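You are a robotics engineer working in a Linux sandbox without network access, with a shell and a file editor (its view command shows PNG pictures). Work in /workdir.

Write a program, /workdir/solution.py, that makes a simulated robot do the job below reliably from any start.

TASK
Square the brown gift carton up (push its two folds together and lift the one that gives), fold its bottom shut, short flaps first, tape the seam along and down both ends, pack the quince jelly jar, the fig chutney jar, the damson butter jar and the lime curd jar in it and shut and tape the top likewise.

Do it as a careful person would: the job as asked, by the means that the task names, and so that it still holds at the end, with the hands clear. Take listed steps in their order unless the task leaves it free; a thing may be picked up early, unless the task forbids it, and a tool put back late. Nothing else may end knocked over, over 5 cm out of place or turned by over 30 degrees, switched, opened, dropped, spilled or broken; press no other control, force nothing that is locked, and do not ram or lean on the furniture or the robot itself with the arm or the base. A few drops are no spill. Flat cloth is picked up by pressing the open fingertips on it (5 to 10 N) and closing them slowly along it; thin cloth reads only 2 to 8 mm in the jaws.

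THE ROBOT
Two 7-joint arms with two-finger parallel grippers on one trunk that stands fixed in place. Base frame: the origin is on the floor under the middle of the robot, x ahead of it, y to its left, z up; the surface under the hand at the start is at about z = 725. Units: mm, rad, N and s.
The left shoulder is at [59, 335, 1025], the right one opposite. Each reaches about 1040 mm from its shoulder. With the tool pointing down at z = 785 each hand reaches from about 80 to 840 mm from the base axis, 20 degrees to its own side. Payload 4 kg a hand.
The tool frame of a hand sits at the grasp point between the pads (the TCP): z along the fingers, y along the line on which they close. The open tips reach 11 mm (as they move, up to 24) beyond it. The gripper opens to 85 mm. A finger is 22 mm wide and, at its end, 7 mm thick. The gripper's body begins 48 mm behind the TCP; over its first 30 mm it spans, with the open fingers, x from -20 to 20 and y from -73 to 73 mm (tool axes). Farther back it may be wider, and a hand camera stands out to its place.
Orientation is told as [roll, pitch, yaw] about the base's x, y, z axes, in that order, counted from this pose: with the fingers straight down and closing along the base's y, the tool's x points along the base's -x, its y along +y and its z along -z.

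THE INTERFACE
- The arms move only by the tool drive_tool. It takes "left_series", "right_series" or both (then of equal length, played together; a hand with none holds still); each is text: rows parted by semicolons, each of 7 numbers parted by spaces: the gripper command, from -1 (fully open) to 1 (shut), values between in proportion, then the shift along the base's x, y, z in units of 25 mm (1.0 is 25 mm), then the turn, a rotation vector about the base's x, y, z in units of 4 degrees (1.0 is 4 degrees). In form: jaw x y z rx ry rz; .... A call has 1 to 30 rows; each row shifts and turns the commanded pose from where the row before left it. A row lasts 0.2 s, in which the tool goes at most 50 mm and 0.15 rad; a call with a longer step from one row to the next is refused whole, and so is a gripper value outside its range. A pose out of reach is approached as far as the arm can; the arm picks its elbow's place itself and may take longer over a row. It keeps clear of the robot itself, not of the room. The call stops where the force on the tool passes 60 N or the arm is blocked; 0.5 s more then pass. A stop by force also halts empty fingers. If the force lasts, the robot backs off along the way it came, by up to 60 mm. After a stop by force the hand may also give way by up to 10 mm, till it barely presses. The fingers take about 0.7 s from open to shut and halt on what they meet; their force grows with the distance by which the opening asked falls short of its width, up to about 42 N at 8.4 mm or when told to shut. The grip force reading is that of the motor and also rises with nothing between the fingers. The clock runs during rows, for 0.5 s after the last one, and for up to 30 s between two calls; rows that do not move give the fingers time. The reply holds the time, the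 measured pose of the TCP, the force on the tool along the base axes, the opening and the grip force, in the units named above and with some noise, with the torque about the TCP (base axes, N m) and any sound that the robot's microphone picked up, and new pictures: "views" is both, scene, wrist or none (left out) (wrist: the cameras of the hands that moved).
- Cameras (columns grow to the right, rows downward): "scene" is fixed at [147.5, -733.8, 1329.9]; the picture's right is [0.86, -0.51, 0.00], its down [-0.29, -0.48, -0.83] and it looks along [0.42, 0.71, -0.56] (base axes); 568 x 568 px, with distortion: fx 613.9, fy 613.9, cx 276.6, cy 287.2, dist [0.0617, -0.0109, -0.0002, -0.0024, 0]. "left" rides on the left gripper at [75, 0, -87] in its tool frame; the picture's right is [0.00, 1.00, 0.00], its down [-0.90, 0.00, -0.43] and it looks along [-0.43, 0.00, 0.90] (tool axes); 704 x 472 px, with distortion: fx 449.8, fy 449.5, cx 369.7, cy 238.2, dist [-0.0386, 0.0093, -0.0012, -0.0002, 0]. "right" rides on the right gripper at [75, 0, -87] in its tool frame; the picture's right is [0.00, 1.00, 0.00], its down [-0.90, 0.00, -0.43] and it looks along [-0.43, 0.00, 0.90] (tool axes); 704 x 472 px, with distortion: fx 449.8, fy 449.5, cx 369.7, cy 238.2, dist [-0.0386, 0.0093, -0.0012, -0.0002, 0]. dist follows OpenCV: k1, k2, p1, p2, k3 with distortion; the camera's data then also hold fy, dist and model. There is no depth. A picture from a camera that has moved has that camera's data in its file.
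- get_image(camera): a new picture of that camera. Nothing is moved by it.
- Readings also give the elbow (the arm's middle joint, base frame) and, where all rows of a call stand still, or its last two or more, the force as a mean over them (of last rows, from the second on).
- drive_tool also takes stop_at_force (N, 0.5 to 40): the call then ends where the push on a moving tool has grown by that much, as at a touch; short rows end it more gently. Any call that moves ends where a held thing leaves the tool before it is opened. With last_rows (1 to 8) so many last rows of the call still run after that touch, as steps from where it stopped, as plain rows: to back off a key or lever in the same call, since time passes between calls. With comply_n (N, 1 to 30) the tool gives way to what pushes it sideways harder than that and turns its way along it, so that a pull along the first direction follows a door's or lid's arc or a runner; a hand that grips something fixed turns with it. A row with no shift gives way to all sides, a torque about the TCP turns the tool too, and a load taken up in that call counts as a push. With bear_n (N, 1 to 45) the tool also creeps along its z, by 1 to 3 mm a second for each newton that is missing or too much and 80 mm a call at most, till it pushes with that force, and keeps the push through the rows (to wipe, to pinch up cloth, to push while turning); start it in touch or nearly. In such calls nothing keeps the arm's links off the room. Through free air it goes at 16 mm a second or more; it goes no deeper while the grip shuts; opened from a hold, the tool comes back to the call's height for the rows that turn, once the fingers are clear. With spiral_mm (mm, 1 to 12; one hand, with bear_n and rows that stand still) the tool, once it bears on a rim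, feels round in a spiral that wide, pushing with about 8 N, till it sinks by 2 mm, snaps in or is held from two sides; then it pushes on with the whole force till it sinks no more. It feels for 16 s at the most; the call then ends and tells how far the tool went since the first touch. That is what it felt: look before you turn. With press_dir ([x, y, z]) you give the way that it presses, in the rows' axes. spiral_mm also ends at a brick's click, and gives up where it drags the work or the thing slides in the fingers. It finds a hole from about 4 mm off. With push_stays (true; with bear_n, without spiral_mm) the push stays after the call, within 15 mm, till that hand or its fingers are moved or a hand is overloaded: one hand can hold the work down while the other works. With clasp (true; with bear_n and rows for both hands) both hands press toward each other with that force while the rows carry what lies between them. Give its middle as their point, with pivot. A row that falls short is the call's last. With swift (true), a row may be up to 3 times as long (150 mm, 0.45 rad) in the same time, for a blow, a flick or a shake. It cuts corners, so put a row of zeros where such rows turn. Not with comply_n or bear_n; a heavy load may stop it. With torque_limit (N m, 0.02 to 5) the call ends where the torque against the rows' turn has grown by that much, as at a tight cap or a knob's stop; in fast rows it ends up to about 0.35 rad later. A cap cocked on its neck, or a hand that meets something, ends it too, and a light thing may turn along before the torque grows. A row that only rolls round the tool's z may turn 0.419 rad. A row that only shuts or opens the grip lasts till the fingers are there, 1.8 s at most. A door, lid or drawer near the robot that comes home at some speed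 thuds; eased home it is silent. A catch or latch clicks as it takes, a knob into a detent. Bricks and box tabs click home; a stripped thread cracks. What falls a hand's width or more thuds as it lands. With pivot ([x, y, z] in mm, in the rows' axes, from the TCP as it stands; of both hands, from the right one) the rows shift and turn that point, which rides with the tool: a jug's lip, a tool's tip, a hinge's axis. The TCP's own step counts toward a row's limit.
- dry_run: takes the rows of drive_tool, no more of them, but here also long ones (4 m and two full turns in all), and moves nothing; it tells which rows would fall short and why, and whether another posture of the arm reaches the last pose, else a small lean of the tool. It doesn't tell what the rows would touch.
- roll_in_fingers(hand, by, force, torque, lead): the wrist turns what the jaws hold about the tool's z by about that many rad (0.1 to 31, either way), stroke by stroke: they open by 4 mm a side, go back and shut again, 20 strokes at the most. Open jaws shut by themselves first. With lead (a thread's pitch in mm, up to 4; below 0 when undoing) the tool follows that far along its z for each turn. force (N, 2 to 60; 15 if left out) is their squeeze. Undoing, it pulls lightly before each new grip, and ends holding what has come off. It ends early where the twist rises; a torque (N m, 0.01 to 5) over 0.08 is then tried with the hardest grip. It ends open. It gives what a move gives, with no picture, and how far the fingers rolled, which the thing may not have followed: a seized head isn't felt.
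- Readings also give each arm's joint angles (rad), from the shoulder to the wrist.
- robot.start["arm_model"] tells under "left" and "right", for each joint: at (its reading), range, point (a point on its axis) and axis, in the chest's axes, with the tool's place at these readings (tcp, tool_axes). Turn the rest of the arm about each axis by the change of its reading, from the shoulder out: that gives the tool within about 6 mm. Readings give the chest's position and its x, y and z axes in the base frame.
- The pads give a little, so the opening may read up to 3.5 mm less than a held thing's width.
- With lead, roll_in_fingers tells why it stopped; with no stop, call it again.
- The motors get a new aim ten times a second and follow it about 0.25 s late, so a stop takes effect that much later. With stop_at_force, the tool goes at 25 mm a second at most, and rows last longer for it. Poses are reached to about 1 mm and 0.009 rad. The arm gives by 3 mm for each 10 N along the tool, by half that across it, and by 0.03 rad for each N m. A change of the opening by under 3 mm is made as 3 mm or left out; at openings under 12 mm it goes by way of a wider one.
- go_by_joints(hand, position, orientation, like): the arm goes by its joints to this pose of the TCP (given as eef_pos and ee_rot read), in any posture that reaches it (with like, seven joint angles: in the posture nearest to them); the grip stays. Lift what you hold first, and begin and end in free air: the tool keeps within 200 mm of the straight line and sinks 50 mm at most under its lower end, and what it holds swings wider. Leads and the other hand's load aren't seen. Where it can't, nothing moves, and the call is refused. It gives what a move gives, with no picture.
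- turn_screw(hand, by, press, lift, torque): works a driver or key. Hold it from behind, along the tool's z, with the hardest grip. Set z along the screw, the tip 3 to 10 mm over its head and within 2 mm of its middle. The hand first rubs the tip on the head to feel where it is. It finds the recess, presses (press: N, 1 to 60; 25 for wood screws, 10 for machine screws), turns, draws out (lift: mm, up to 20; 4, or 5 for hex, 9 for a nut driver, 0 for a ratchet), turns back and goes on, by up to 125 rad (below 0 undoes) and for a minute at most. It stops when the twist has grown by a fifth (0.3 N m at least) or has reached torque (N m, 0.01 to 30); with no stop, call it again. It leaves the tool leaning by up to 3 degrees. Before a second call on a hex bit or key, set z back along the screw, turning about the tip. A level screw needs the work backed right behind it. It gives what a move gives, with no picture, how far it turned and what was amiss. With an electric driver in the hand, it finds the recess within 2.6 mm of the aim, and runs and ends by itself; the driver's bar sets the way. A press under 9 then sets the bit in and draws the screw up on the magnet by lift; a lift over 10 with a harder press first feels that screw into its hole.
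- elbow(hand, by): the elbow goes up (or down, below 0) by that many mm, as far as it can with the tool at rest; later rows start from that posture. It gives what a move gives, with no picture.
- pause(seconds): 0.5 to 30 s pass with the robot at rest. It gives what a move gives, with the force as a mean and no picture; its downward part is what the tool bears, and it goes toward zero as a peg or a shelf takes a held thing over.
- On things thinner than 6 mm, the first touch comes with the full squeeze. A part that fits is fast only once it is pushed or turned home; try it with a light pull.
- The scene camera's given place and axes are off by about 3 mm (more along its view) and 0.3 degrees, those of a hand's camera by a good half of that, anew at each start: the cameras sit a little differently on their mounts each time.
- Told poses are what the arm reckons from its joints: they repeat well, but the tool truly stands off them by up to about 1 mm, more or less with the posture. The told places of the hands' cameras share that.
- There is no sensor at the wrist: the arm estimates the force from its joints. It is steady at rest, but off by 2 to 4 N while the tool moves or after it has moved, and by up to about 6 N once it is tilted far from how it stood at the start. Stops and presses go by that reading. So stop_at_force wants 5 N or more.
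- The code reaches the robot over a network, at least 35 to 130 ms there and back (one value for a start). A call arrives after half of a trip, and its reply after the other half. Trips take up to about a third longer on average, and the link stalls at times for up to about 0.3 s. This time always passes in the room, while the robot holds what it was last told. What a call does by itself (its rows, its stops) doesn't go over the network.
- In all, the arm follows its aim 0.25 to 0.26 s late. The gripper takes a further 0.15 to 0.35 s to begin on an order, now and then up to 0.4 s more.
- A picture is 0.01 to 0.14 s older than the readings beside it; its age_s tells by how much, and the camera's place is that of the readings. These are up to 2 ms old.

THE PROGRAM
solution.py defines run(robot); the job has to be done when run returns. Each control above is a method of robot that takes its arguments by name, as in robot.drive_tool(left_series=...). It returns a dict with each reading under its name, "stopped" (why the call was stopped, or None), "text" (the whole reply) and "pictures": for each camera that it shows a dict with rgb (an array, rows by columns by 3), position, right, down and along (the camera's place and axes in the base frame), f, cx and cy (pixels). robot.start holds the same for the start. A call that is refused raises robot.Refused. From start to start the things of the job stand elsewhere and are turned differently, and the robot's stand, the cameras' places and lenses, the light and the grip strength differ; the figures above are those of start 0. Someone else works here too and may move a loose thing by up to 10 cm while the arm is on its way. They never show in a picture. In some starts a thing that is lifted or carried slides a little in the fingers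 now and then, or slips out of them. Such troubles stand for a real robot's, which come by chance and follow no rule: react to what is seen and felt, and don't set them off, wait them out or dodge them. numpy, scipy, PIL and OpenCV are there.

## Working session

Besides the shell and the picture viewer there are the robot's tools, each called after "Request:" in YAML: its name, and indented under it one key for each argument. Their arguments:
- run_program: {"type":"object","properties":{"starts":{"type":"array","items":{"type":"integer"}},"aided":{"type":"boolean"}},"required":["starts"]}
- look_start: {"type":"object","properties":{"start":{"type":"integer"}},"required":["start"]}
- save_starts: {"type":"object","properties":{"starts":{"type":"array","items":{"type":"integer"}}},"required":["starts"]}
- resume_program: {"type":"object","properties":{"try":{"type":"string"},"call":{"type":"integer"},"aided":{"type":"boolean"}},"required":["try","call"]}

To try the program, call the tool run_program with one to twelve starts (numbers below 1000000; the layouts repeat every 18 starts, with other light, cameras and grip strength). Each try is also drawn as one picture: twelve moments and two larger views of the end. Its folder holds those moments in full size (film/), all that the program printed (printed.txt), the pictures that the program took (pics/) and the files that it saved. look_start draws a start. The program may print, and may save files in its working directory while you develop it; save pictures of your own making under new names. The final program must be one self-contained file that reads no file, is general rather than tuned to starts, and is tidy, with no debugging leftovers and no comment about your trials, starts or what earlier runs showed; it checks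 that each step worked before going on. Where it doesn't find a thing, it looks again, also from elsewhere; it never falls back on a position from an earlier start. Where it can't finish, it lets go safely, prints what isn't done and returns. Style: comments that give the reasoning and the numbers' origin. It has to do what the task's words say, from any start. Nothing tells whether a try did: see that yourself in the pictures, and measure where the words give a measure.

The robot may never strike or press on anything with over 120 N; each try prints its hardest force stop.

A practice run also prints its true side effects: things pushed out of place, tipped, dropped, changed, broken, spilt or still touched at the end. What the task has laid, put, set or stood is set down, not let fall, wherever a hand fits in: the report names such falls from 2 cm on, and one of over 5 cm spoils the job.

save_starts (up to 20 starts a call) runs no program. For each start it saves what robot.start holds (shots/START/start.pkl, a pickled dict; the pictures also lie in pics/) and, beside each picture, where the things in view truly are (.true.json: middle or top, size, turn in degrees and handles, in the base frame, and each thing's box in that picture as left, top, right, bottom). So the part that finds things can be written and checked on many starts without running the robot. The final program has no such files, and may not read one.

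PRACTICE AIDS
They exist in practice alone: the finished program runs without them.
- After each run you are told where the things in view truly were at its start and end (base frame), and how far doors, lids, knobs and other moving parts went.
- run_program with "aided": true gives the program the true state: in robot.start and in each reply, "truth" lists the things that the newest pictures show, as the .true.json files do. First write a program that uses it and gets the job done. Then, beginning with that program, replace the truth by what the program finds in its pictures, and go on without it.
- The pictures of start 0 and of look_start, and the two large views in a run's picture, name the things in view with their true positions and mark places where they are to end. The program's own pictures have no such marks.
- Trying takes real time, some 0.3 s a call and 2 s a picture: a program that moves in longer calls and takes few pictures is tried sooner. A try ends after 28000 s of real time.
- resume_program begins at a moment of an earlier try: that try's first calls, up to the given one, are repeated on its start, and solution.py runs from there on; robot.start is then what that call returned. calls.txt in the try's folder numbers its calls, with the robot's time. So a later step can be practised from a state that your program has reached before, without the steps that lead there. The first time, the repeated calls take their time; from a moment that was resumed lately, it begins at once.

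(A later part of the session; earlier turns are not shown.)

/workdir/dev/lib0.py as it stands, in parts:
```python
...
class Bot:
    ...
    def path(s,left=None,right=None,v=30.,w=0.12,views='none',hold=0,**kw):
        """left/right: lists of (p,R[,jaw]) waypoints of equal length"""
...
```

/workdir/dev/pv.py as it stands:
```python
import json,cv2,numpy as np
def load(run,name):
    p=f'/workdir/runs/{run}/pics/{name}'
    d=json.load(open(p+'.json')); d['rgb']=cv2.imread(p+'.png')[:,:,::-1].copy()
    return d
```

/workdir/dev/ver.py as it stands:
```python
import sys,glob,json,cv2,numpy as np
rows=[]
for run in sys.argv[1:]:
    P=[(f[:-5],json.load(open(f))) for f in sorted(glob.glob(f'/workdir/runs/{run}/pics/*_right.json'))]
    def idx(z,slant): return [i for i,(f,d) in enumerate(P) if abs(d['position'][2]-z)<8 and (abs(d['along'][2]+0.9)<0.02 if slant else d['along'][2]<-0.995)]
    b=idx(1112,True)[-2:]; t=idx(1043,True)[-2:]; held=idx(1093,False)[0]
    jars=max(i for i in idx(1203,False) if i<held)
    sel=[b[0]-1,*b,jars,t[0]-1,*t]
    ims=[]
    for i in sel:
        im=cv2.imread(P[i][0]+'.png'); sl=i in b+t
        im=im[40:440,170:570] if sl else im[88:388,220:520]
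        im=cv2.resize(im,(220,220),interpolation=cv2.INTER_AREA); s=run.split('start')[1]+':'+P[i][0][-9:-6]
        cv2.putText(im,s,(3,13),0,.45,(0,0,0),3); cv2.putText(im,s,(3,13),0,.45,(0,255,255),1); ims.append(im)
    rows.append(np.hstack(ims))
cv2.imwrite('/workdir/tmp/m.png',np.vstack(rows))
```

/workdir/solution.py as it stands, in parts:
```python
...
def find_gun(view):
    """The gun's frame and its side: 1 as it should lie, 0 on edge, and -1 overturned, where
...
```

View /workdir/tmp/m.png

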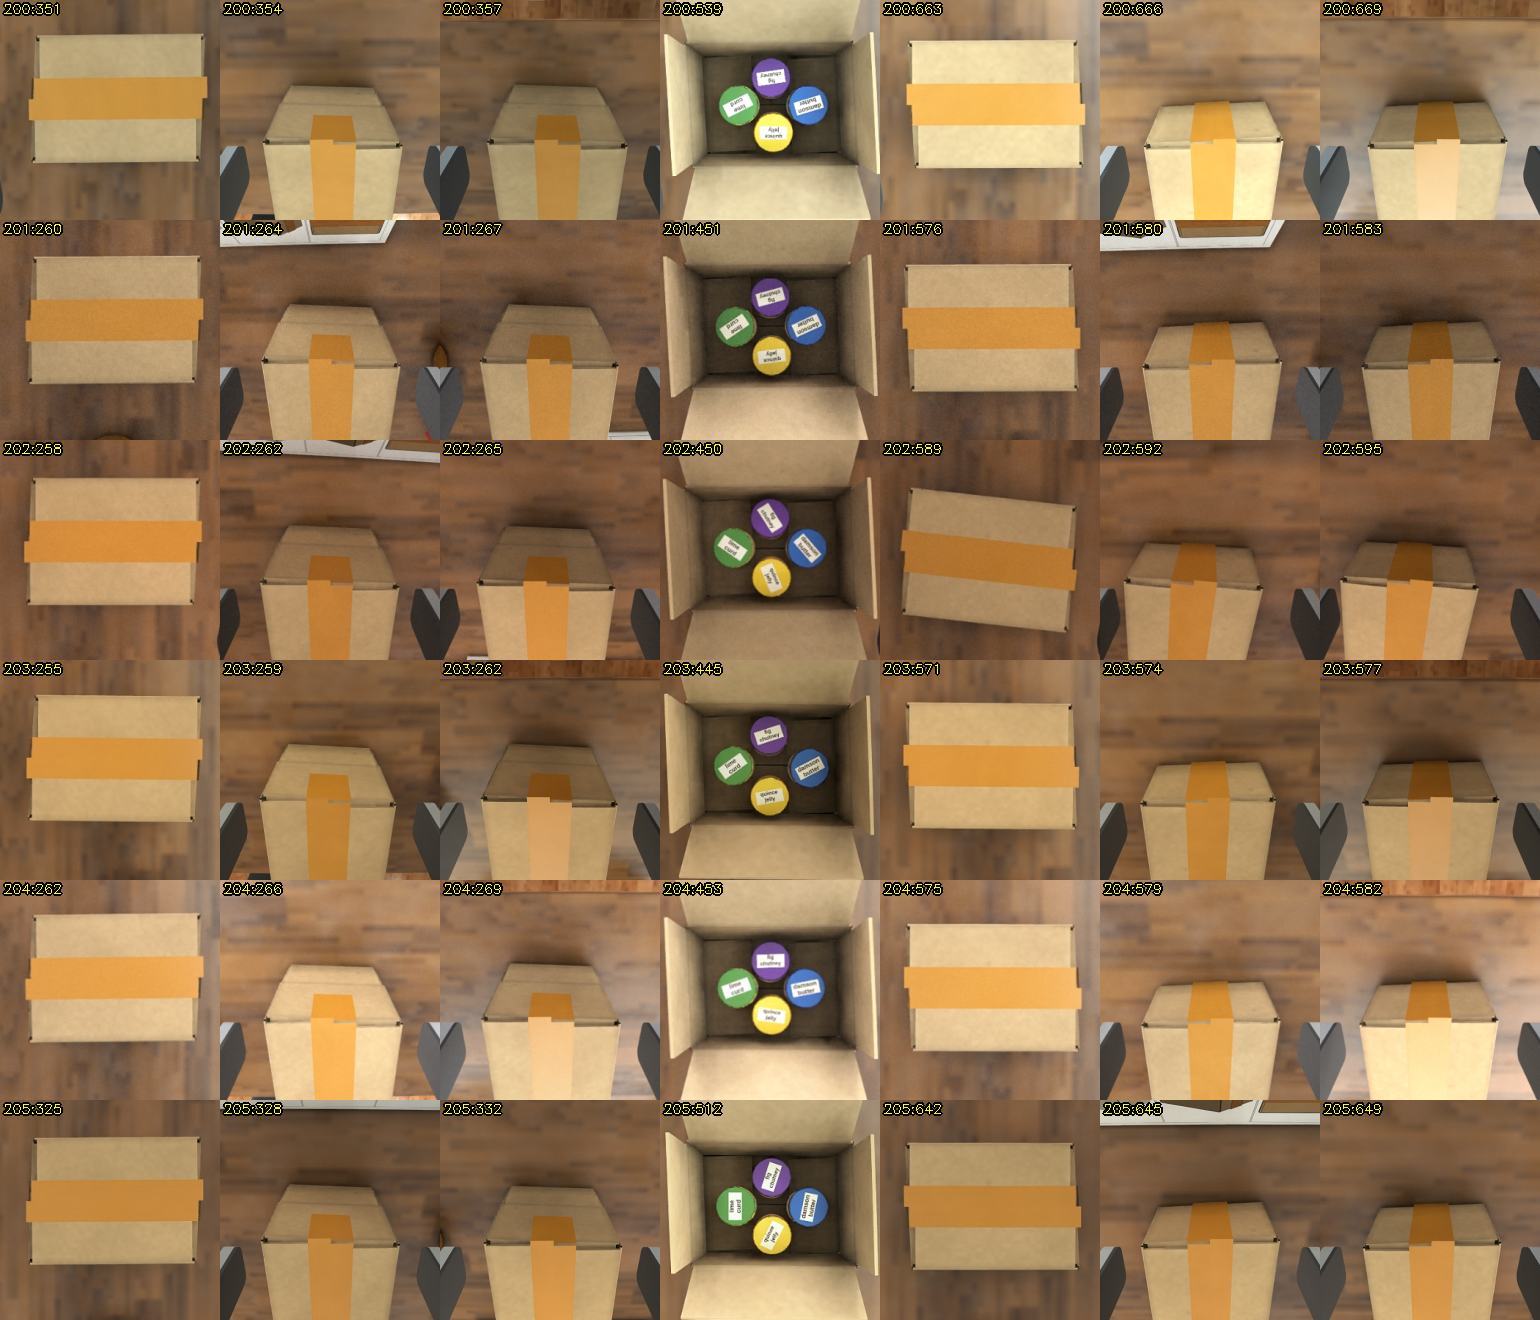

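Request:
run_program:
  starts: [206,207,208,209,210,211]

```text
start 206: the program ran to its end; ended at 1214 s after 525 calls; force stops 0; side effects: none; picture: runs/081_start206/film.png
truly, at the start (base frame, mm): brown gift carton middle [473.0, -199.0, 727.0], turned -79.0 degrees; quince jelly jar middle [465.0, 157.0, 760.0], turned -118.0 degrees; brown gift carton inside top [432.0, -207.0, 798.0], turned -79.0 degrees; fig chutney jar middle [442.0, 74.0, 760.0], turned -109.0 degrees; damson butter jar middle [552.0, 132.0, 760.0], turned -100.0 degrees; lime curd jar middle [529.0, 50.0, 760.0], turned -91.0 degrees; brown gift carton back wall middle [499.0, -337.0, 736.0], turned to 178.0 degrees (shut 90.0, open 0.0); brown gift carton left wall middle [469.0, -175.0, 733.0], turned to 2.0 degrees (shut 90.0, open 0.0); brown gift carton back bottom flap middle [417.0, -352.0, 736.0], turned to 0.0 degrees (shut 90.0, open 0.0); brown gift carton right wall middle [504.0, -362.0, 729.0], turned to 2.0 degrees (shut 90.0, open 0.0); brown gift carton left bottom flap middle [390.0, -189.0, 733.0], turned to 0.0 degrees (shut 90.0, open 0.0); brown gift carton back top flap middle [581.0, -322.0, 736.0], turned to 0.0 degrees (shut 90.0, open 0.0); brown gift carton front bottom flap middle [391.0, -215.0, 727.0], turned to 0.0 degrees (shut 90.0, open 0.0); yellow jar tray middle [497.0, 103.0, 731.0], turned -106.0 degrees; brown gift carton right bottom flap middle [425.0, -376.0, 729.0], turned to -0.0 degrees (shut 90.0, open 0.0); brown gift carton left top flap middle [547.0, -160.0, 733.0], turned to 0.0 degrees (shut 90.0, open 0.0)
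truly, at the end (base frame, mm): brown gift carton middle [481.0, -273.0, 775.0], turned -180.0 degrees; lime curd jar middle [432.0, -201.0, 763.0], turned -90.0 degrees; brown gift carton front top flap middle [481.0, -238.0, 823.0], turned to 90.3 degrees (shut 90.0, open 0.0); brown gift carton left top flap middle [539.0, -203.0, 819.0], turned to 90.0 degrees (shut 90.0, open 0.0); brown gift carton right top flap middle [416.0, -200.0, 819.0], turned to 90.0 degrees (shut 90.0, open 0.0); yellow jar tray middle [497.0, 103.0, 731.0], turned -106.0 degrees; red tape gun middle [442.0, -579.0, 754.0], turned -17.0 degrees; brown gift carton back top flap middle [474.0, -166.0, 823.0], turned to 90.3 degrees (shut 90.0, open 0.0); brown gift carton left wall middle [574.0, -201.0, 775.0], turned to 87.3 degrees (shut 90.0, open 0.0); brown gift carton right wall middle [380.0, -202.0, 775.0], turned to 87.3 degrees (shut 90.0, open 0.0); brown gift carton front bottom flap middle [481.0, -238.0, 727.0], turned to 90.0 degrees (shut 90.0, open 0.0); brown gift carton back wall middle [474.0, -130.0, 775.0], turned to 92.7 degrees (shut 90.0, open 0.0); teal shorts middle [610.0, 363.0, 761.0], its own corners (two of the hem, then the upper outer ends) [[571.0, 315.0, 730.0], [681.0, 335.0, 730.0], [698.0, 312.0, 754.0], [568.0, 272.0, 734.0]], the middle of its top edge [696.0, 355.0, 774.0], 20% lying open; brown gift carton back bottom flap middle [474.0, -166.0, 727.0], turned to 90.0 degrees (shut 90.0, open 0.0); shallow washing tub middle [620.0, 365.0, 743.0], turned 0.0 degrees
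truly, parts that move: brown gift carton back wall turns from 90 (shut) to 0 (open) degrees: 178 at the start, 45 to 178 on the way, 92.7 at the end; brown gift carton left wall turns from 90 (shut) to 0 (open) degrees: 2 at the start, 2 to 135 on the way, 87.3 at the end; brown gift carton back bottom flap turns from 90 (shut) to 0 (open) degrees: 0 at the start, -3.9 to 90.3 on the way, 90 at the end; brown gift carton right wall turns from 90 (shut) to 0 (open) degrees: 2 at the start, 2 to 135 on the way, 87.3 at the end; brown gift carton left bottom flap turns from 90 (shut) to 0 (open) degrees: 0 at the start, 0 to 98.6 on the way, 89.7 at the end; brown gift carton back top flap turns from 90 (shut) to 0 (open) degrees: 0 at the start, -64.6 to 90.3 on the way, 90.3 at the end; brown gift carton front bottom flap turns from 90 (shut) to 0 (open) degrees: 0 at the start, -1.5 to 90.6 on the way, 90 at the end; brown gift carton right bottom flap turns from 90 (shut) to 0 (open) degrees: -0 at the start, -6.8 to 98.3 on the way, 89.7 at the end
The carton is packed, shut and taped.

start 207: the program ran to its end; ended at 1220 s after 531 calls; force stops 0; side effects: none; picture: runs/081_start207/film.png
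truly, at the start (base frame, mm): brown gift carton middle [506.0, -110.0, 727.0], turned -73.0 degrees; quince jelly jar middle [556.0, 177.0, 760.0], turned -100.0 degrees; brown gift carton inside top [466.0, -122.0, 798.0], turned -73.0 degrees; fig chutney jar middle [559.0, 91.0, 760.0], turned -91.0 degrees; damson butter jar middle [646.0, 179.0, 760.0], turned -82.0 degrees; lime curd jar middle [649.0, 93.0, 760.0], turned -73.0 degrees; brown gift carton back bottom flap middle [466.0, -268.0, 736.0], turned to 0.0 degrees (shut 90.0, open 0.0); brown gift carton back wall middle [546.0, -244.0, 736.0], turned to 178.0 degrees (shut 90.0, open 0.0); brown gift carton right bottom flap middle [477.0, -291.0, 729.0], turned to -0.0 degrees (shut 90.0, open 0.0); brown gift carton right wall middle [553.0, -268.0, 729.0], turned to 2.0 degrees (shut 90.0, open 0.0); brown gift carton back top flap middle [627.0, -220.0, 736.0], turned to 0.0 degrees (shut 90.0, open 0.0); brown gift carton front bottom flap middle [426.0, -134.0, 727.0], turned to 0.0 degrees (shut 90.0, open 0.0); brown gift carton left bottom flap middle [422.0, -109.0, 733.0], turned to 0.0 degrees (shut 90.0, open 0.0); brown gift carton left wall middle [499.0, -86.0, 733.0], turned to 2.0 degrees (shut 90.0, open 0.0); brown gift carton right top flap middle [630.0, -245.0, 729.0], turned to -0.0 degrees (shut 90.0, open 0.0); brown gift carton front top flap middle [586.0, -86.0, 727.0], turned to 0.0 degrees (shut 90.0, open 0.0)
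truly, at the end (base frame, mm): brown gift carton middle [475.0, -271.0, 775.0], turned 179.0 degrees; lime curd jar middle [426.0, -198.0, 763.0], turned -74.0 degrees; brown gift carton front top flap middle [475.0, -235.0, 823.0], turned to 90.3 degrees (shut 90.0, open 0.0); red tape gun middle [504.0, -458.0, 754.0], turned 8.0 degrees; brown gift carton left top flap middle [533.0, -201.0, 819.0], turned to 90.0 degrees (shut 90.0, open 0.0); brown gift carton right top flap middle [411.0, -197.0, 819.0], turned to 90.0 degrees (shut 90.0, open 0.0); brown gift carton back top flap middle [469.0, -163.0, 823.0], turned to 90.3 degrees (shut 90.0, open 0.0); yellow jar tray middle [602.0, 135.0, 731.0], turned -88.0 degrees; brown gift carton left wall middle [569.0, -200.0, 775.0], turned to 87.3 degrees (shut 90.0, open 0.0); brown gift carton right wall middle [375.0, -198.0, 775.0], turned to 87.3 degrees (shut 90.0, open 0.0); brown gift carton back wall middle [470.0, -127.0, 775.0], turned to 92.7 degrees (shut 90.0, open 0.0); brown gift carton back bottom flap middle [469.0, -163.0, 727.0], turned to 90.0 degrees (shut 90.0, open 0.0)
truly, parts that move: brown gift carton back bottom flap turns from 90 (shut) to 0 (open) degrees: 0 at the start, -3 to 90.3 on the way, 90 at the end; brown gift carton back wall turns from 90 (shut) to 0 (open) degrees: 178 at the start, 45 to 178 on the way, 92.7 at the end; brown gift carton right bottom flap turns from 90 (shut) to 0 (open) degrees: -0 at the start, -0 to 98.5 on the way, 89.7 at the end; brown gift carton right wall turns from 90 (shut) to 0 (open) degrees: 2 at the start, 2 to 135 on the way, 87.3 at the end; brown gift carton back top flap turns from 90 (shut) to 0 (open) degrees: 0 at the start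, -64.3 to 90.3 on the way, 90.3 at the end; brown gift carton front bottom flap turns from 90 (shut) to 0 (open) degrees: 0 at the start, -1.5 to 90.6 on the way, 90 at the end; brown gift carton left bottom flap turns from 90 (shut) to 0 (open) degrees: 0 at the start, 0 to 98.6 on the way, 89.7 at the end; brown gift carton left wall turns from 90 (shut) to 0 (open) degrees: 2 at the start, 2 to 135 on the way, 87.3 at the end
The carton is packed, shut and taped.

start 208: the program ran to its end; ended at 1142 s after 513 calls; force stops 0; side effects: none; picture: runs/081_start208/film.png
truly, at the start (base frame, mm): brown gift carton middle [510.0, -167.0, 727.0], turned -97.0 degrees; quince jelly jar middle [477.0, 79.0, 760.0], turned 90.0 degrees; brown gift carton inside top [468.0, -162.0, 798.0], turned -97.0 degrees; fig chutney jar middle [459.0, 163.0, 760.0], turned 99.0 degrees; damson butter jar middle [389.0, 61.0, 760.0], turned 108.0 degrees; lime curd jar middle [371.0, 145.0, 760.0], turned 117.0 degrees; brown gift carton back wall middle [494.0, -306.0, 736.0], turned to 178.0 degrees (shut 90.0, open 0.0); brown gift carton back top flap middle [577.0, -316.0, 736.0], turned to 0.0 degrees (shut 90.0, open 0.0); yellow jar tray middle [424.0, 112.0, 731.0], turned 102.0 degrees; brown gift carton back bottom flap middle [410.0, -297.0, 736.0], turned to 0.0 degrees (shut 90.0, open 0.0); brown gift carton front top flap middle [593.0, -177.0, 727.0], turned to 0.0 degrees (shut 90.0, open 0.0); brown gift carton left wall middle [513.0, -142.0, 733.0], turned to 2.0 degrees (shut 90.0, open 0.0); brown gift carton left top flap middle [592.0, -151.0, 733.0], turned to 0.0 degrees (shut 90.0, open 0.0); teal shorts middle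 [661.0, 363.0, 761.0], its own corners (two of the hem, then the upper outer ends) [[621.0, 315.0, 730.0], [731.0, 335.0, 730.0], [748.0, 312.0, 754.0], [618.0, 271.0, 734.0]], the middle of its top edge [746.0, 355.0, 774.0], 20% lying open; brown gift carton front bottom flap middle [426.0, -158.0, 727.0], turned to 0.0 degrees (shut 90.0, open 0.0); brown gift carton left bottom flap middle [433.0, -133.0, 733.0], turned to 0.0 degrees (shut 90.0, open 0.0)
truly, at the end (base frame, mm): brown gift carton middle [480.0, -271.0, 775.0], turned -180.0 degrees; lime curd jar middle [433.0, -199.0, 763.0], turned 117.0 degrees; brown gift carton front top flap middle [480.0, -235.0, 823.0], turned to 90.3 degrees (shut 90.0, open 0.0); red tape gun middle [461.0, -567.0, 754.0], turned 14.0 degrees; brown gift carton left top flap middle [538.0, -200.0, 819.0], turned to 90.0 degrees (shut 90.0, open 0.0); brown gift carton right top flap middle [416.0, -198.0, 819.0], turned to 90.0 degrees (shut 90.0, open 0.0); yellow jar tray middle [424.0, 112.0, 731.0], turned 102.0 degrees; brown gift carton back top flap middle [474.0, -163.0, 823.0], turned to 90.3 degrees (shut 90.0, open 0.0); brown gift carton left wall middle [574.0, -199.0, 775.0], turned to 87.3 degrees (shut 90.0, open 0.0); brown gift carton right wall middle [380.0, -199.0, 775.0], turned to 87.3 degrees (shut 90.0, open 0.0); brown gift carton back wall middle [473.0, -127.0, 775.0], turned to 92.7 degrees (shut 90.0, open 0.0); teal shorts middle [661.0, 363.0, 761.0], its own corners (two of the hem, then the upper outer ends) [[621.0, 315.0, 730.0], [731.0, 335.0, 730.0], [748.0, 312.0, 754.0], [618.0, 271.0, 734.0]], the middle of its top edge [746.0, 355.0, 774.0], 20% lying open
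truly, parts that move: brown gift carton back wall turns from 90 (shut) to 0 (open) degrees: 178 at the start, 45 to 178 on the way, 92.7 at the end; brown gift carton back top flap turns from 90 (shut) to 0 (open) degrees: 0 at the start, -64.5 to 90.3 on the way, 90.3 at the end; brown gift carton back bottom flap turns from 90 (shut) to 0 (open) degrees: 0 at the start, -3.8 to 90.3 on the way, 90 at the end; brown gift carton front top flap turns from 90 (shut) to 0 (open) degrees: 0 at the start, -66.4 to 90.6 on the way, 90.3 at the end; brown gift carton left wall turns from 90 (shut) to 0 (open) degrees: 2 at the start, 2 to 135 on the way, 87.3 at the end; brown gift carton left top flap turns from 90 (shut) to 0 (open) degrees: 0 at the start, 0 to 99.2 on the way, 90 at the end; brown gift carton front bottom flap turns from 90 (shut) to 0 (open) degrees: 0 at the start, -1.5 to 90.6 on the way, 90 at the end; brown gift carton left bottom flap turns from 90 (shut) to 0 (open) degrees: 0 at the start, 0 to 98.3 on the way, 89.7 at the end
The carton is packed, shut and taped.

start 209: the program ran to its end; ended at 1142 s after 517 calls; force stops 0; side effects: none; picture: runs/081_start209/film.png
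truly, at the start (base frame, mm): brown gift carton middle [502.0, -130.0, 727.0], turned -106.0 degrees; quince jelly jar middle [518.0, 156.0, 760.0], turned -74.0 degrees; brown gift carton inside top [461.0, -118.0, 798.0], turned -106.0 degrees; fig chutney jar middle [559.0, 80.0, 760.0], turned -65.0 degrees; damson butter jar middle [598.0, 198.0, 760.0], turned -56.0 degrees; lime curd jar middle [638.0, 123.0, 760.0], turned -47.0 degrees; teal shorts middle [660.0, 413.0, 761.0], its own corners (two of the hem, then the upper outer ends) [[621.0, 365.0, 730.0], [731.0, 385.0, 730.0], [748.0, 362.0, 754.0], [618.0, 322.0, 734.0]], the middle of its top edge [746.0, 405.0, 774.0], 20% lying open; yellow jar tray middle [578.0, 139.0, 731.0], turned -62.0 degrees; brown gift carton back wall middle [464.0, -265.0, 736.0], turned to 178.0 degrees (shut 90.0, open 0.0); brown gift carton back top flap middle [545.0, -287.0, 736.0], turned to 0.0 degrees (shut 90.0, open 0.0); brown gift carton back bottom flap middle [384.0, -242.0, 736.0], turned to 0.0 degrees (shut 90.0, open 0.0); brown gift carton left wall middle [509.0, -106.0, 733.0], turned to 2.0 degrees (shut 90.0, open 0.0); shallow washing tub middle [670.0, 415.0, 743.0], turned 0.0 degrees; brown gift carton front top flap middle [583.0, -152.0, 727.0], turned to 0.0 degrees (shut 90.0, open 0.0); brown gift carton left top flap middle [586.0, -127.0, 733.0], turned to 0.0 degrees (shut 90.0, open 0.0); brown gift carton front bottom flap middle [421.0, -107.0, 727.0], turned to 0.0 degrees (shut 90.0, open 0.0)
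truly, at the end (base frame, mm): brown gift carton middle [483.0, -273.0, 775.0], turned -180.0 degrees; lime curd jar middle [432.0, -201.0, 763.0], turned -47.0 degrees; brown gift carton front top flap middle [483.0, -237.0, 823.0], turned to 90.2 degrees (shut 90.0, open 0.0); red tape gun middle [481.0, -523.0, 754.0], turned -15.0 degrees; brown gift carton left top flap middle [541.0, -202.0, 819.0], turned to 90.0 degrees (shut 90.0, open 0.0); brown gift carton right top flap middle [418.0, -199.0, 819.0], turned to 90.0 degrees (shut 90.0, open 0.0); brown gift carton back top flap middle [476.0, -165.0, 823.0], turned to 90.3 degrees (shut 90.0, open 0.0); yellow jar tray middle [578.0, 139.0, 731.0], turned -62.0 degrees; brown gift carton left wall middle [576.0, -200.0, 775.0], turned to 87.2 degrees (shut 90.0, open 0.0); brown gift carton right wall middle [383.0, -201.0, 775.0], turned to 87.2 degrees (shut 90.0, open 0.0); brown gift carton back wall middle [476.0, -129.0, 775.0], turned to 92.8 degrees (shut 90.0, open 0.0); brown gift carton back bottom flap middle [476.0, -165.0, 727.0], turned to 90.0 degrees (shut 90.0, open 0.0)
truly, parts that move: brown gift carton back wall turns from 90 (shut) to 0 (open) degrees: 178 at the start, 45 to 178 on the way, 92.8 at the end; brown gift carton back top flap turns from 90 (shut) to 0 (open) degrees: 0 at the start, -64.3 to 90.4 on the way, 90.3 at the end; brown gift carton back bottom flap turns from 90 (shut) to 0 (open) degrees: 0 at the start, -3.6 to 90.3 on the way, 90 at the end; brown gift carton left wall turns from 90 (shut) to 0 (open) degrees: 2 at the start, 2 to 135 on the way, 87.2 at the end; brown gift carton front top flap turns from 90 (shut) to 0 (open) degrees: 0 at the start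, -65.4 to 90.6 on the way, 90.2 at the end; brown gift carton left top flap turns from 90 (shut) to 0 (open) degrees: 0 at the start, 0 to 99.6 on the way, 90 at the end; brown gift carton front bottom flap turns from 90 (shut) to 0 (open) degrees: 0 at the start, -1.5 to 90.6 on the way, 90 at the end; brown gift carton left bottom flap turns from 90 (shut) to 0 (open) degrees: 0 at the start, 0 to 99.2 on the way, 89.7 at the end
The carton is packed, shut and taped.

start 210: the program ran to its end; ended at 1251 s after 543 calls; force stops 0; side effects: none; picture: runs/081_start210/film.png
truly, at the start (base frame, mm): brown gift carton middle [588.0, -136.0, 727.0], turned -113.0 degrees; quince jelly jar middle [519.0, 85.0, 760.0], turned 36.0 degrees; brown gift carton inside top [549.0, -120.0, 798.0], turned -113.0 degrees; fig chutney jar middle [577.0, 149.0, 760.0], turned 45.0 degrees; damson butter jar middle [452.0, 145.0, 760.0], turned 54.0 degrees; lime curd jar middle [509.0, 209.0, 760.0], turned 63.0 degrees; brown gift carton left bottom flap middle [524.0, -82.0, 733.0], turned to 0.0 degrees (shut 90.0, open 0.0); brown gift carton front bottom flap middle [511.0, -103.0, 727.0], turned to 0.0 degrees (shut 90.0, open 0.0); brown gift carton left wall middle [598.0, -113.0, 733.0], turned to 2.0 degrees (shut 90.0, open 0.0); brown gift carton back bottom flap middle [455.0, -232.0, 736.0], turned to 0.0 degrees (shut 90.0, open 0.0); brown gift carton back wall middle [532.0, -265.0, 736.0], turned to 178.0 degrees (shut 90.0, open 0.0); teal shorts middle [711.0, 413.0, 761.0], its own corners (two of the hem, then the upper outer ends) [[671.0, 365.0, 730.0], [781.0, 385.0, 730.0], [798.0, 362.0, 754.0], [668.0, 321.0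, 734.0]], the middle of its top edge [796.0, 405.0, 774.0], 20% lying open; brown gift carton left top flap middle [671.0, -145.0, 733.0], turned to 0.0 degrees (shut 90.0, open 0.0); brown gift carton front top flap middle [665.0, -169.0, 727.0], turned to 0.0 degrees (shut 90.0, open 0.0); yellow jar tray middle [514.0, 147.0, 731.0], turned 48.0 degrees; brown gift carton back top flap middle [610.0, -298.0, 736.0], turned to 0.0 degrees (shut 90.0, open 0.0)
truly, at the end (base frame, mm): brown gift carton middle [481.0, -271.0, 775.0], turned -180.0 degrees; lime curd jar middle [432.0, -201.0, 763.0], turned 64.0 degrees; brown gift carton front top flap middle [480.0, -235.0, 823.0], turned to 90.3 degrees (shut 90.0, open 0.0); red tape gun middle [525.0, -448.0, 754.0], turned -27.0 degrees; brown gift carton left top flap middle [538.0, -200.0, 819.0], turned to 90.0 degrees (shut 90.0, open 0.0); brown gift carton right top flap middle [416.0, -198.0, 819.0], turned to 90.0 degrees (shut 90.0, open 0.0); yellow jar tray middle [514.0, 147.0, 731.0], turned 48.0 degrees; brown gift carton back top flap middle [473.0, -163.0, 823.0], turned to 90.3 degrees (shut 90.0, open 0.0); brown gift carton left wall middle [574.0, -198.0, 775.0], turned to 87.3 degrees (shut 90.0, open 0.0); brown gift carton right wall middle [380.0, -200.0, 775.0], turned to 87.3 degrees (shut 90.0, open 0.0); brown gift carton back wall middle [473.0, -127.0, 775.0], turned to 92.7 degrees (shut 90.0, open 0.0)
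truly, parts that move: brown gift carton left bottom flap turns from 90 (shut) to 0 (open) degrees: 0 at the start, 0 to 99.2 on the way, 89.7 at the end; brown gift carton front bottom flap turns from 90 (shut) to 0 (open) degrees: 0 at the start, -1.5 to 90.6 on the way, 90 at the end; brown gift carton left wall turns from 90 (shut) to 0 (open) degrees: 2 at the start, 2 to 135 on the way, 87.3 at the end; brown gift carton back bottom flap turns from 90 (shut) to 0 (open) degrees: 0 at the start, -3.7 to 90.3 on the way, 90 at the end; brown gift carton back wall turns from 90 (shut) to 0 (open) degrees: 178 at the start, 45 to 178 on the way, 92.7 at the end; brown gift carton left top flap turns from 90 (shut) to 0 (open) degrees: 0 at the start, 0 to 98.9 on the way, 90 at the end; brown gift carton front top flap turns from 90 (shut) to 0 (open) degrees: 0 at the start, -66 to 90.6 on the way, 90.3 at the end; brown gift carton back top flap turns from 90 (shut) to 0 (open) degrees: 0 at the start, -64.4 to 90.3 on the way, 90.3 at the end
The carton is packed, shut and taped.

start 211: the program ran to its end; ended at 1231 s after 529 calls; force stops 0; side effects: none; picture: runs/081_start211/film.png
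truly, at the start (base frame, mm): brown gift carton middle [535.0, -37.0, 727.0], turned -84.0 degrees; quince jelly jar middle [429.0, 274.0, 760.0], turned -110.0 degrees; brown gift carton inside top [493.0, -41.0, 798.0], turned -84.0 degrees; fig chutney jar middle [417.0, 189.0, 760.0], turned -101.0 degrees; damson butter jar middle [518.0, 261.0, 760.0], turned -92.0 degrees; lime curd jar middle [506.0, 176.0, 760.0], turned -83.0 degrees; brown gift carton back bottom flap middle [466.0, -185.0, 736.0], turned to 0.0 degrees (shut 90.0, open 0.0); brown gift carton front bottom flap middle [452.0, -45.0, 727.0], turned to 0.0 degrees (shut 90.0, open 0.0); brown gift carton left bottom flap middle [453.0, -20.0, 733.0], turned to 0.0 degrees (shut 90.0, open 0.0); teal shorts middle [660.0, 513.0, 761.0], its own corners (two of the hem, then the upper outer ends) [[621.0, 465.0, 730.0], [731.0, 485.0, 730.0], [748.0, 462.0, 754.0], [618.0, 422.0, 734.0]], the middle of its top edge [746.0, 505.0, 774.0], 20% lying open; brown gift carton right bottom flap middle [472.0, -209.0, 729.0], turned to -0.0 degrees (shut 90.0, open 0.0); brown gift carton back wall middle [549.0, -176.0, 736.0], turned to 178.0 degrees (shut 90.0, open 0.0); yellow jar tray middle [468.0, 225.0, 731.0], turned -98.0 degrees; brown gift carton left wall middle [533.0, -12.0, 733.0], turned to 2.0 degrees (shut 90.0, open 0.0); brown gift carton right wall middle [552.0, -201.0, 729.0], turned to 2.0 degrees (shut 90.0, open 0.0); shallow washing tub middle [670.0, 515.0, 743.0], turned 0.0 degrees
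truly, at the end (base frame, mm): brown gift carton middle [501.0, -234.0, 775.0], turned 180.0 degrees; lime curd jar middle [453.0, -162.0, 763.0], turned -82.0 degrees; red tape gun middle [464.0, -348.0, 754.0], turned 1.0 degrees; brown gift carton front top flap middle [501.0, -198.0, 823.0], turned to 90.3 degrees (shut 90.0, open 0.0); yellow jar tray middle [468.0, 225.0, 731.0], turned -98.0 degrees; brown gift carton right top flap middle [437.0, -160.0, 819.0], turned to 90.0 degrees (shut 90.0, open 0.0); brown gift carton back top flap middle [495.0, -126.0, 823.0], turned to 90.3 degrees (shut 90.0, open 0.0); brown gift carton left top flap middle [559.0, -163.0, 819.0], turned to 90.0 degrees (shut 90.0, open 0.0); brown gift carton back wall middle [495.0, -90.0, 775.0], turned to 92.7 degrees (shut 90.0, open 0.0); brown gift carton right wall middle [401.0, -162.0, 775.0], turned to 87.3 degrees (shut 90.0, open 0.0); brown gift carton left wall middle [595.0, -162.0, 775.0], turned to 87.3 degrees (shut 90.0, open 0.0); brown gift carton back bottom flap middle [495.0, -126.0, 727.0], turned to 90.0 degrees (shut 90.0, open 0.0)
truly, parts that move: brown gift carton back bottom flap turns from 90 (shut) to 0 (open) degrees: 0 at the start, -4.6 to 90.3 on the way, 90 at the end; brown gift carton front bottom flap turns from 90 (shut) to 0 (open) degrees: 0 at the start, -1.5 to 90.6 on the way, 90 at the end; brown gift carton left bottom flap turns from 90 (shut) to 0 (open) degrees: 0 at the start, 0 to 98.4 on the way, 89.7 at the end; brown gift carton right bottom flap turns from 90 (shut) to 0 (open) degrees: -0 at the start, -6.7 to 97.9 on the way, 89.7 at the end; brown gift carton back wall turns from 90 (shut) to 0 (open) degrees: 178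 at the start, 45 to 178 on the way, 92.7 at the end; brown gift carton left wall turns from 90 (shut) to 0 (open) degrees: 2 at the start, 2 to 135 on the way, 87.3 at the end; brown gift carton right wall turns from 90 (shut) to 0 (open) degrees: 2 at the start, 2 to 135 on the way, 87.3 at the end; brown gift carton right top flap turns from 90 (shut) to 0 (open) degrees: -0 at the start, -0 to 99.1 on the way, 90 at the end
The carton is packed, shut and taped.
```

```bash
cd /workdir; md5sum solution.py; python dev/ver.py 081_start2{06,07,08,09,10,11}
```

```text
949a347f0d6cb99b60eb05333e4cfdab  solution.py
```

View /workdir/tmp/m.png

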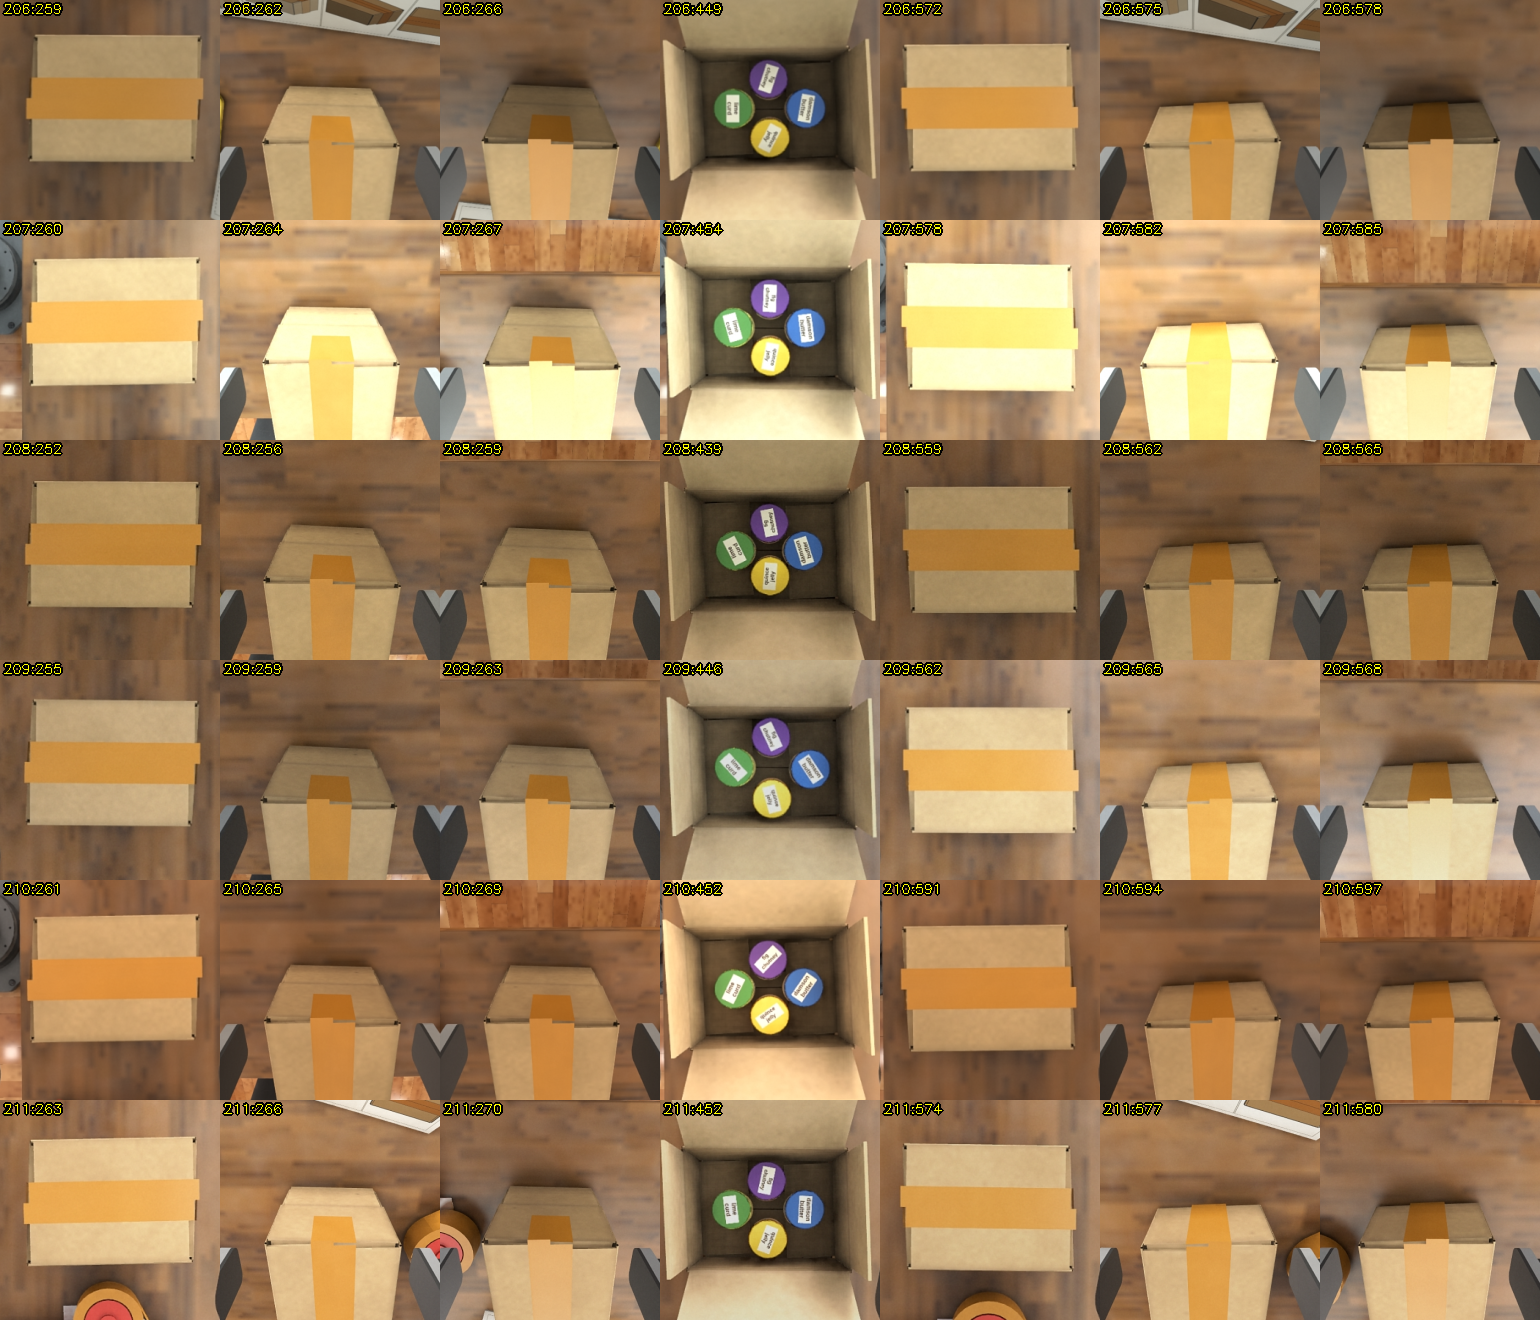

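```bash
cd /workdir; md5sum solution.py runs/080_start200/solution.py runs/081_start211/solution.py; python - <<'EOF'
import glob,json,sys,cv2,numpy as np
sys.path[:0]=['/workdir','/workdir/dev']
from pv import load
import solution as S
rows=[]
for run,(a,b) in (('080_start200',(160,280)),('080_start202',(485,530)),('080_start205',(160,260))):
    names=[f.split('/')[-1][:-5] for f in sorted(glob.glob(f'/workdir/runs/{run}/pics/*_right.json'))]
    print(run); ims=[]
    for n in names:
        k=int(n[:3])
        if not (a<=k<=b or k<25): continue
        v=load(run,n)
        if abs(v['along'][2]+0.985)>0.01 and k>25 and v['along'][2]<-0.995: continue
        g=S.find_gun(v) if v['along'][2]<-0.97 and v['position'][2]>960 else None
        if k>25 or g: print('  ',n,np.round(v['position']).tolist(),g and (g.origin.round().tolist(),round(float(g.yaw)),g.side))
        if k>25:
            im=cv2.resize(v['rgb'][:,:,::-1],(188,126),interpolation=cv2.INTER_AREA); t=run[-3:]+':'+n[:3]
            cv2.putText(im,t,(3,12),0,.4,(0,0,0),3); cv2.putText(im,t,(3,12),0,.4,(0,255,255),1); ims.append(im)
    ims=(ims+[np.zeros((126,188,3),np.uint8)]*16)[:16]
    rows+=[np.hstack(ims[:8]),np.hstack(ims[8:])]
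cv2.imwrite('/workdir/tmp/m.png',np.vstack(rows))
EOF
```

```text
949a347f0d6cb99b60eb05333e4cfdab  solution.py
949a347f0d6cb99b60eb05333e4cfdab  runs/080_start200/solution.py
949a347f0d6cb99b60eb05333e4cfdab  runs/081_start211/solution.py
080_start200
   012_right [505.0, -520.0, 1149.0] ([477.0, -552.0, 754.0], 0, 1)
   016_right [502.0, -553.0, 1149.0] ([484.0, -549.0, 754.0], 0, 1)
   185_right [508.0, -550.0, 1150.0] ([483.0, -553.0, 754.0], 0, 1)
   187_right [506.0, -550.0, 980.0] ([485.0, -554.0, 754.0], 0, 1)
   191_right [534.0, -570.0, 810.0] None
   195_right [542.0, -478.0, 958.0] None
   196_right [542.0, -478.0, 958.0] None
   221_right [508.0, -552.0, 1150.0] ([505.0, -559.0, 754.0], 0, 1)
   231_right [509.0, -553.0, 1150.0] ([485.0, -555.0, 754.0], 1, 1)
   240_right [708.0, -205.0, 1112.0] None
   258_right [509.0, -552.0, 1150.0] ([485.0, -555.0, 754.0], 1, 1)
   259_right [509.0, -551.0, 979.0] ([487.0, -555.0, 754.0], 1, 1)
   264_right [537.0, -571.0, 810.0] None
   267_right [542.0, -478.0, 958.0] None
   270_right [645.0, -263.0, 1040.0] None
080_start202
   012_right [504.0, -519.0, 1150.0] ([446.0, -489.0, 754.0], 0, 1)
   013_right [469.0, -488.0, 1150.0] ([446.0, -489.0, 754.0], 0, 1)
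   017_right [470.0, -488.0, 1150.0] ([440.0, -491.0, 754.0], 1, 1)
   024_right [389.0, -242.0, 1270.0] ([439.0, -489.0, 754.0], 1, 1)
   491_right [470.0, -490.0, 1149.0] ([446.0, -488.0, 754.0], 0, 1)
   492_right [471.0, -490.0, 979.0] ([447.0, -488.0, 754.0], 0, 1)
   496_right [498.0, -506.0, 809.0] None
   499_right [541.0, -477.0, 958.0] None
   501_right [652.0, -260.0, 971.0] None
080_start205
   012_right [506.0, -522.0, 1150.0] ([430.0, -452.0, 754.0], 0, 1)
   013_right [454.0, -452.0, 1150.0] ([429.0, -451.0, 754.0], 0, 1)
   017_right [454.0, -453.0, 1151.0] ([430.0, -451.0, 754.0], 0, 1)
   169_right [456.0, -452.0, 1150.0] ([430.0, -452.0, 754.0], 0, 1)
   170_right [456.0, -452.0, 980.0] ([432.0, -451.0, 754.0], 0, 1)
   175_right [483.0, -470.0, 810.0] None
   189_right [456.0, -451.0, 1150.0] None
   190_right [585.0, -450.0, 1289.0] ([629.0, -432.0, 754.0], -69, 1)
   192_right [654.0, -431.0, 1149.0] ([629.0, -431.0, 754.0], -69, 1)
   203_right [458.0, -452.0, 1149.0] ([430.0, -452.0, 754.0], 0, 1)
   212_right [704.0, -206.0, 1111.0] None
   231_right [455.0, -452.0, 1150.0] ([430.0, -453.0, 754.0], 0, 1)
   232_right [455.0, -454.0, 979.0] ([432.0, -453.0, 754.0], 0, 1)
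   237_right [483.0, -472.0, 810.0] None
   240_right [542.0, -479.0, 959.0] None
   243_right [640.0, -264.0, 1039.0] None
```

View /workdir/tmp/m.png

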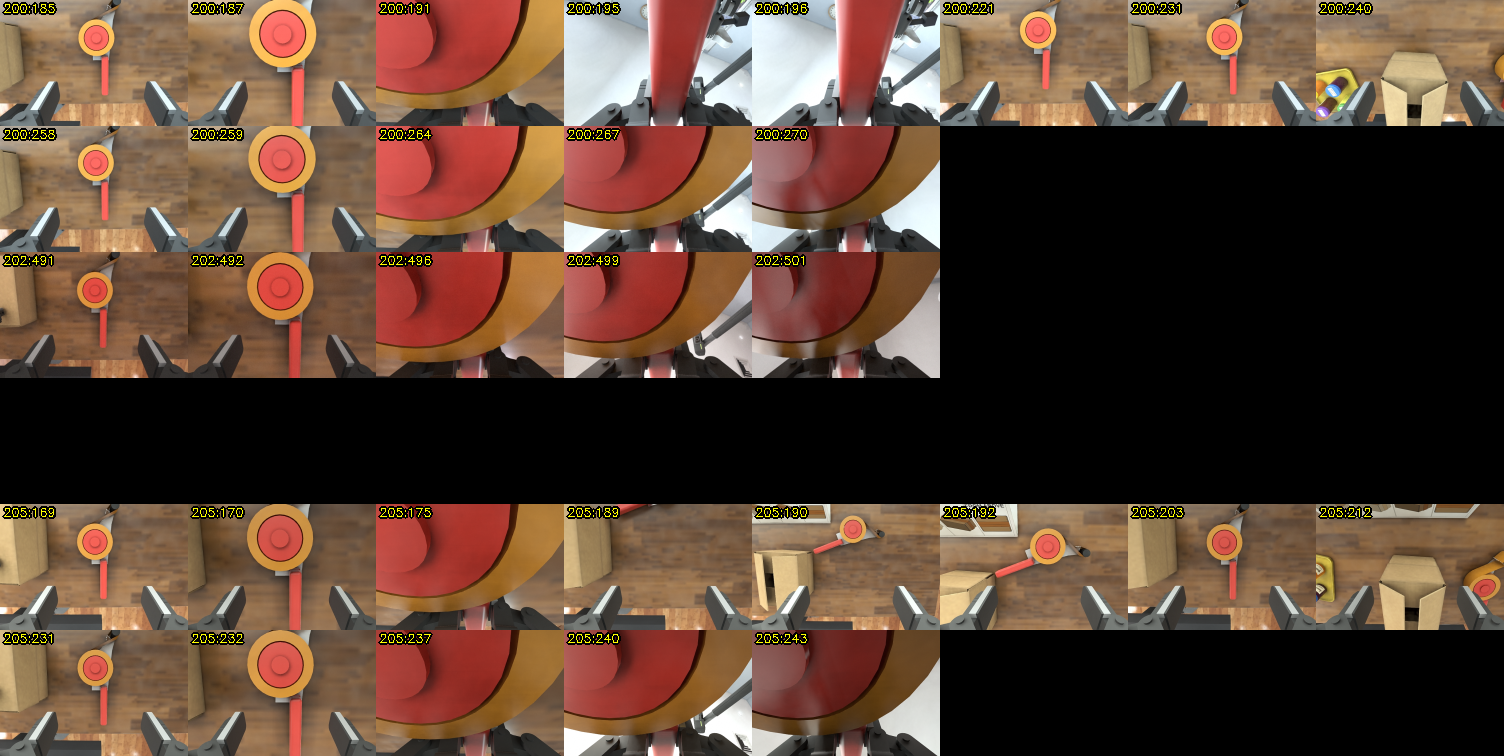

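```bash
cd /workdir; python - <<'EOF'
import glob,sys,cv2,numpy as np
sys.path[:0]=['/workdir','/workdir/dev']
from pv import load
import solution as S
run='080_start202'; ims=[]
for f in sorted(glob.glob(f'/workdir/runs/{run}/pics/*_right.json')):
    n=f.split('/')[-1][:-5]
    if int(n[:3])<=501: continue
    v=load(run,n)
    g=S.find_gun(v) if -0.995<v['along'][2]<-0.97 else None
    print(n,np.round(v['position']).tolist(),g and (g.origin.round().tolist(),round(float(g.yaw)),g.side))
    im=cv2.resize(v['rgb'][:,:,::-1],(352,236),interpolation=cv2.INTER_AREA)
    cv2.putText(im,n[:3],(3,14),0,.5,(0,0,0),3); cv2.putText(im,n[:3],(3,14),0,.5,(0,255,255),1); ims.append(im)
ims+=[np.zeros_like(ims[0])]*(-len(ims)%4)
cv2.imwrite('/workdir/tmp/m.png',np.vstack([np.hstack(ims[i:i+4]) for i in range(0,len(ims),4)]))
EOF
md5sum solution.py
```

```text
561_right [473.0, -488.0, 1149.0] None
562_right [585.0, -449.0, 1289.0] ([609.0, -267.0, 754.0], -115, 1)
563_right [634.0, -270.0, 1150.0] ([609.0, -267.0, 754.0], -115, 1)
574_right [515.0, -459.0, 1149.0] ([487.0, -455.0, 754.0], -25, 1)
583_right [475.0, -488.0, 1150.0] ([449.0, -485.0, 754.0], 0, 1)
589_right [473.0, -196.0, 1202.0] None
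592_right [709.0, -237.0, 1043.0] None
595_right [234.0, -181.0, 1042.0] None
949a347f0d6cb99b60eb05333e4cfdab  solution.py
```

View /workdir/tmp/m.png

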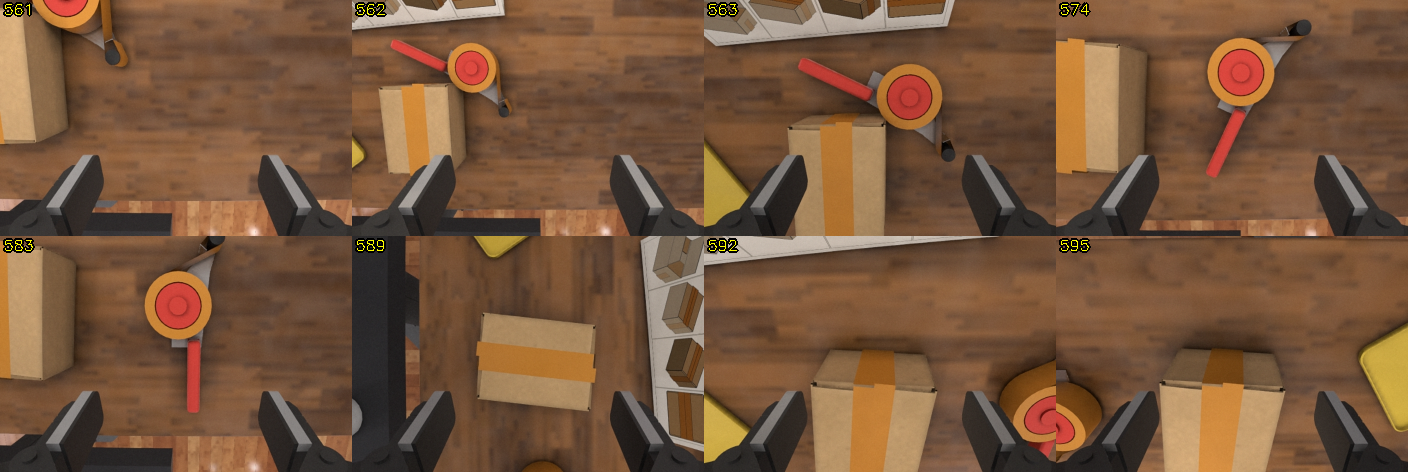

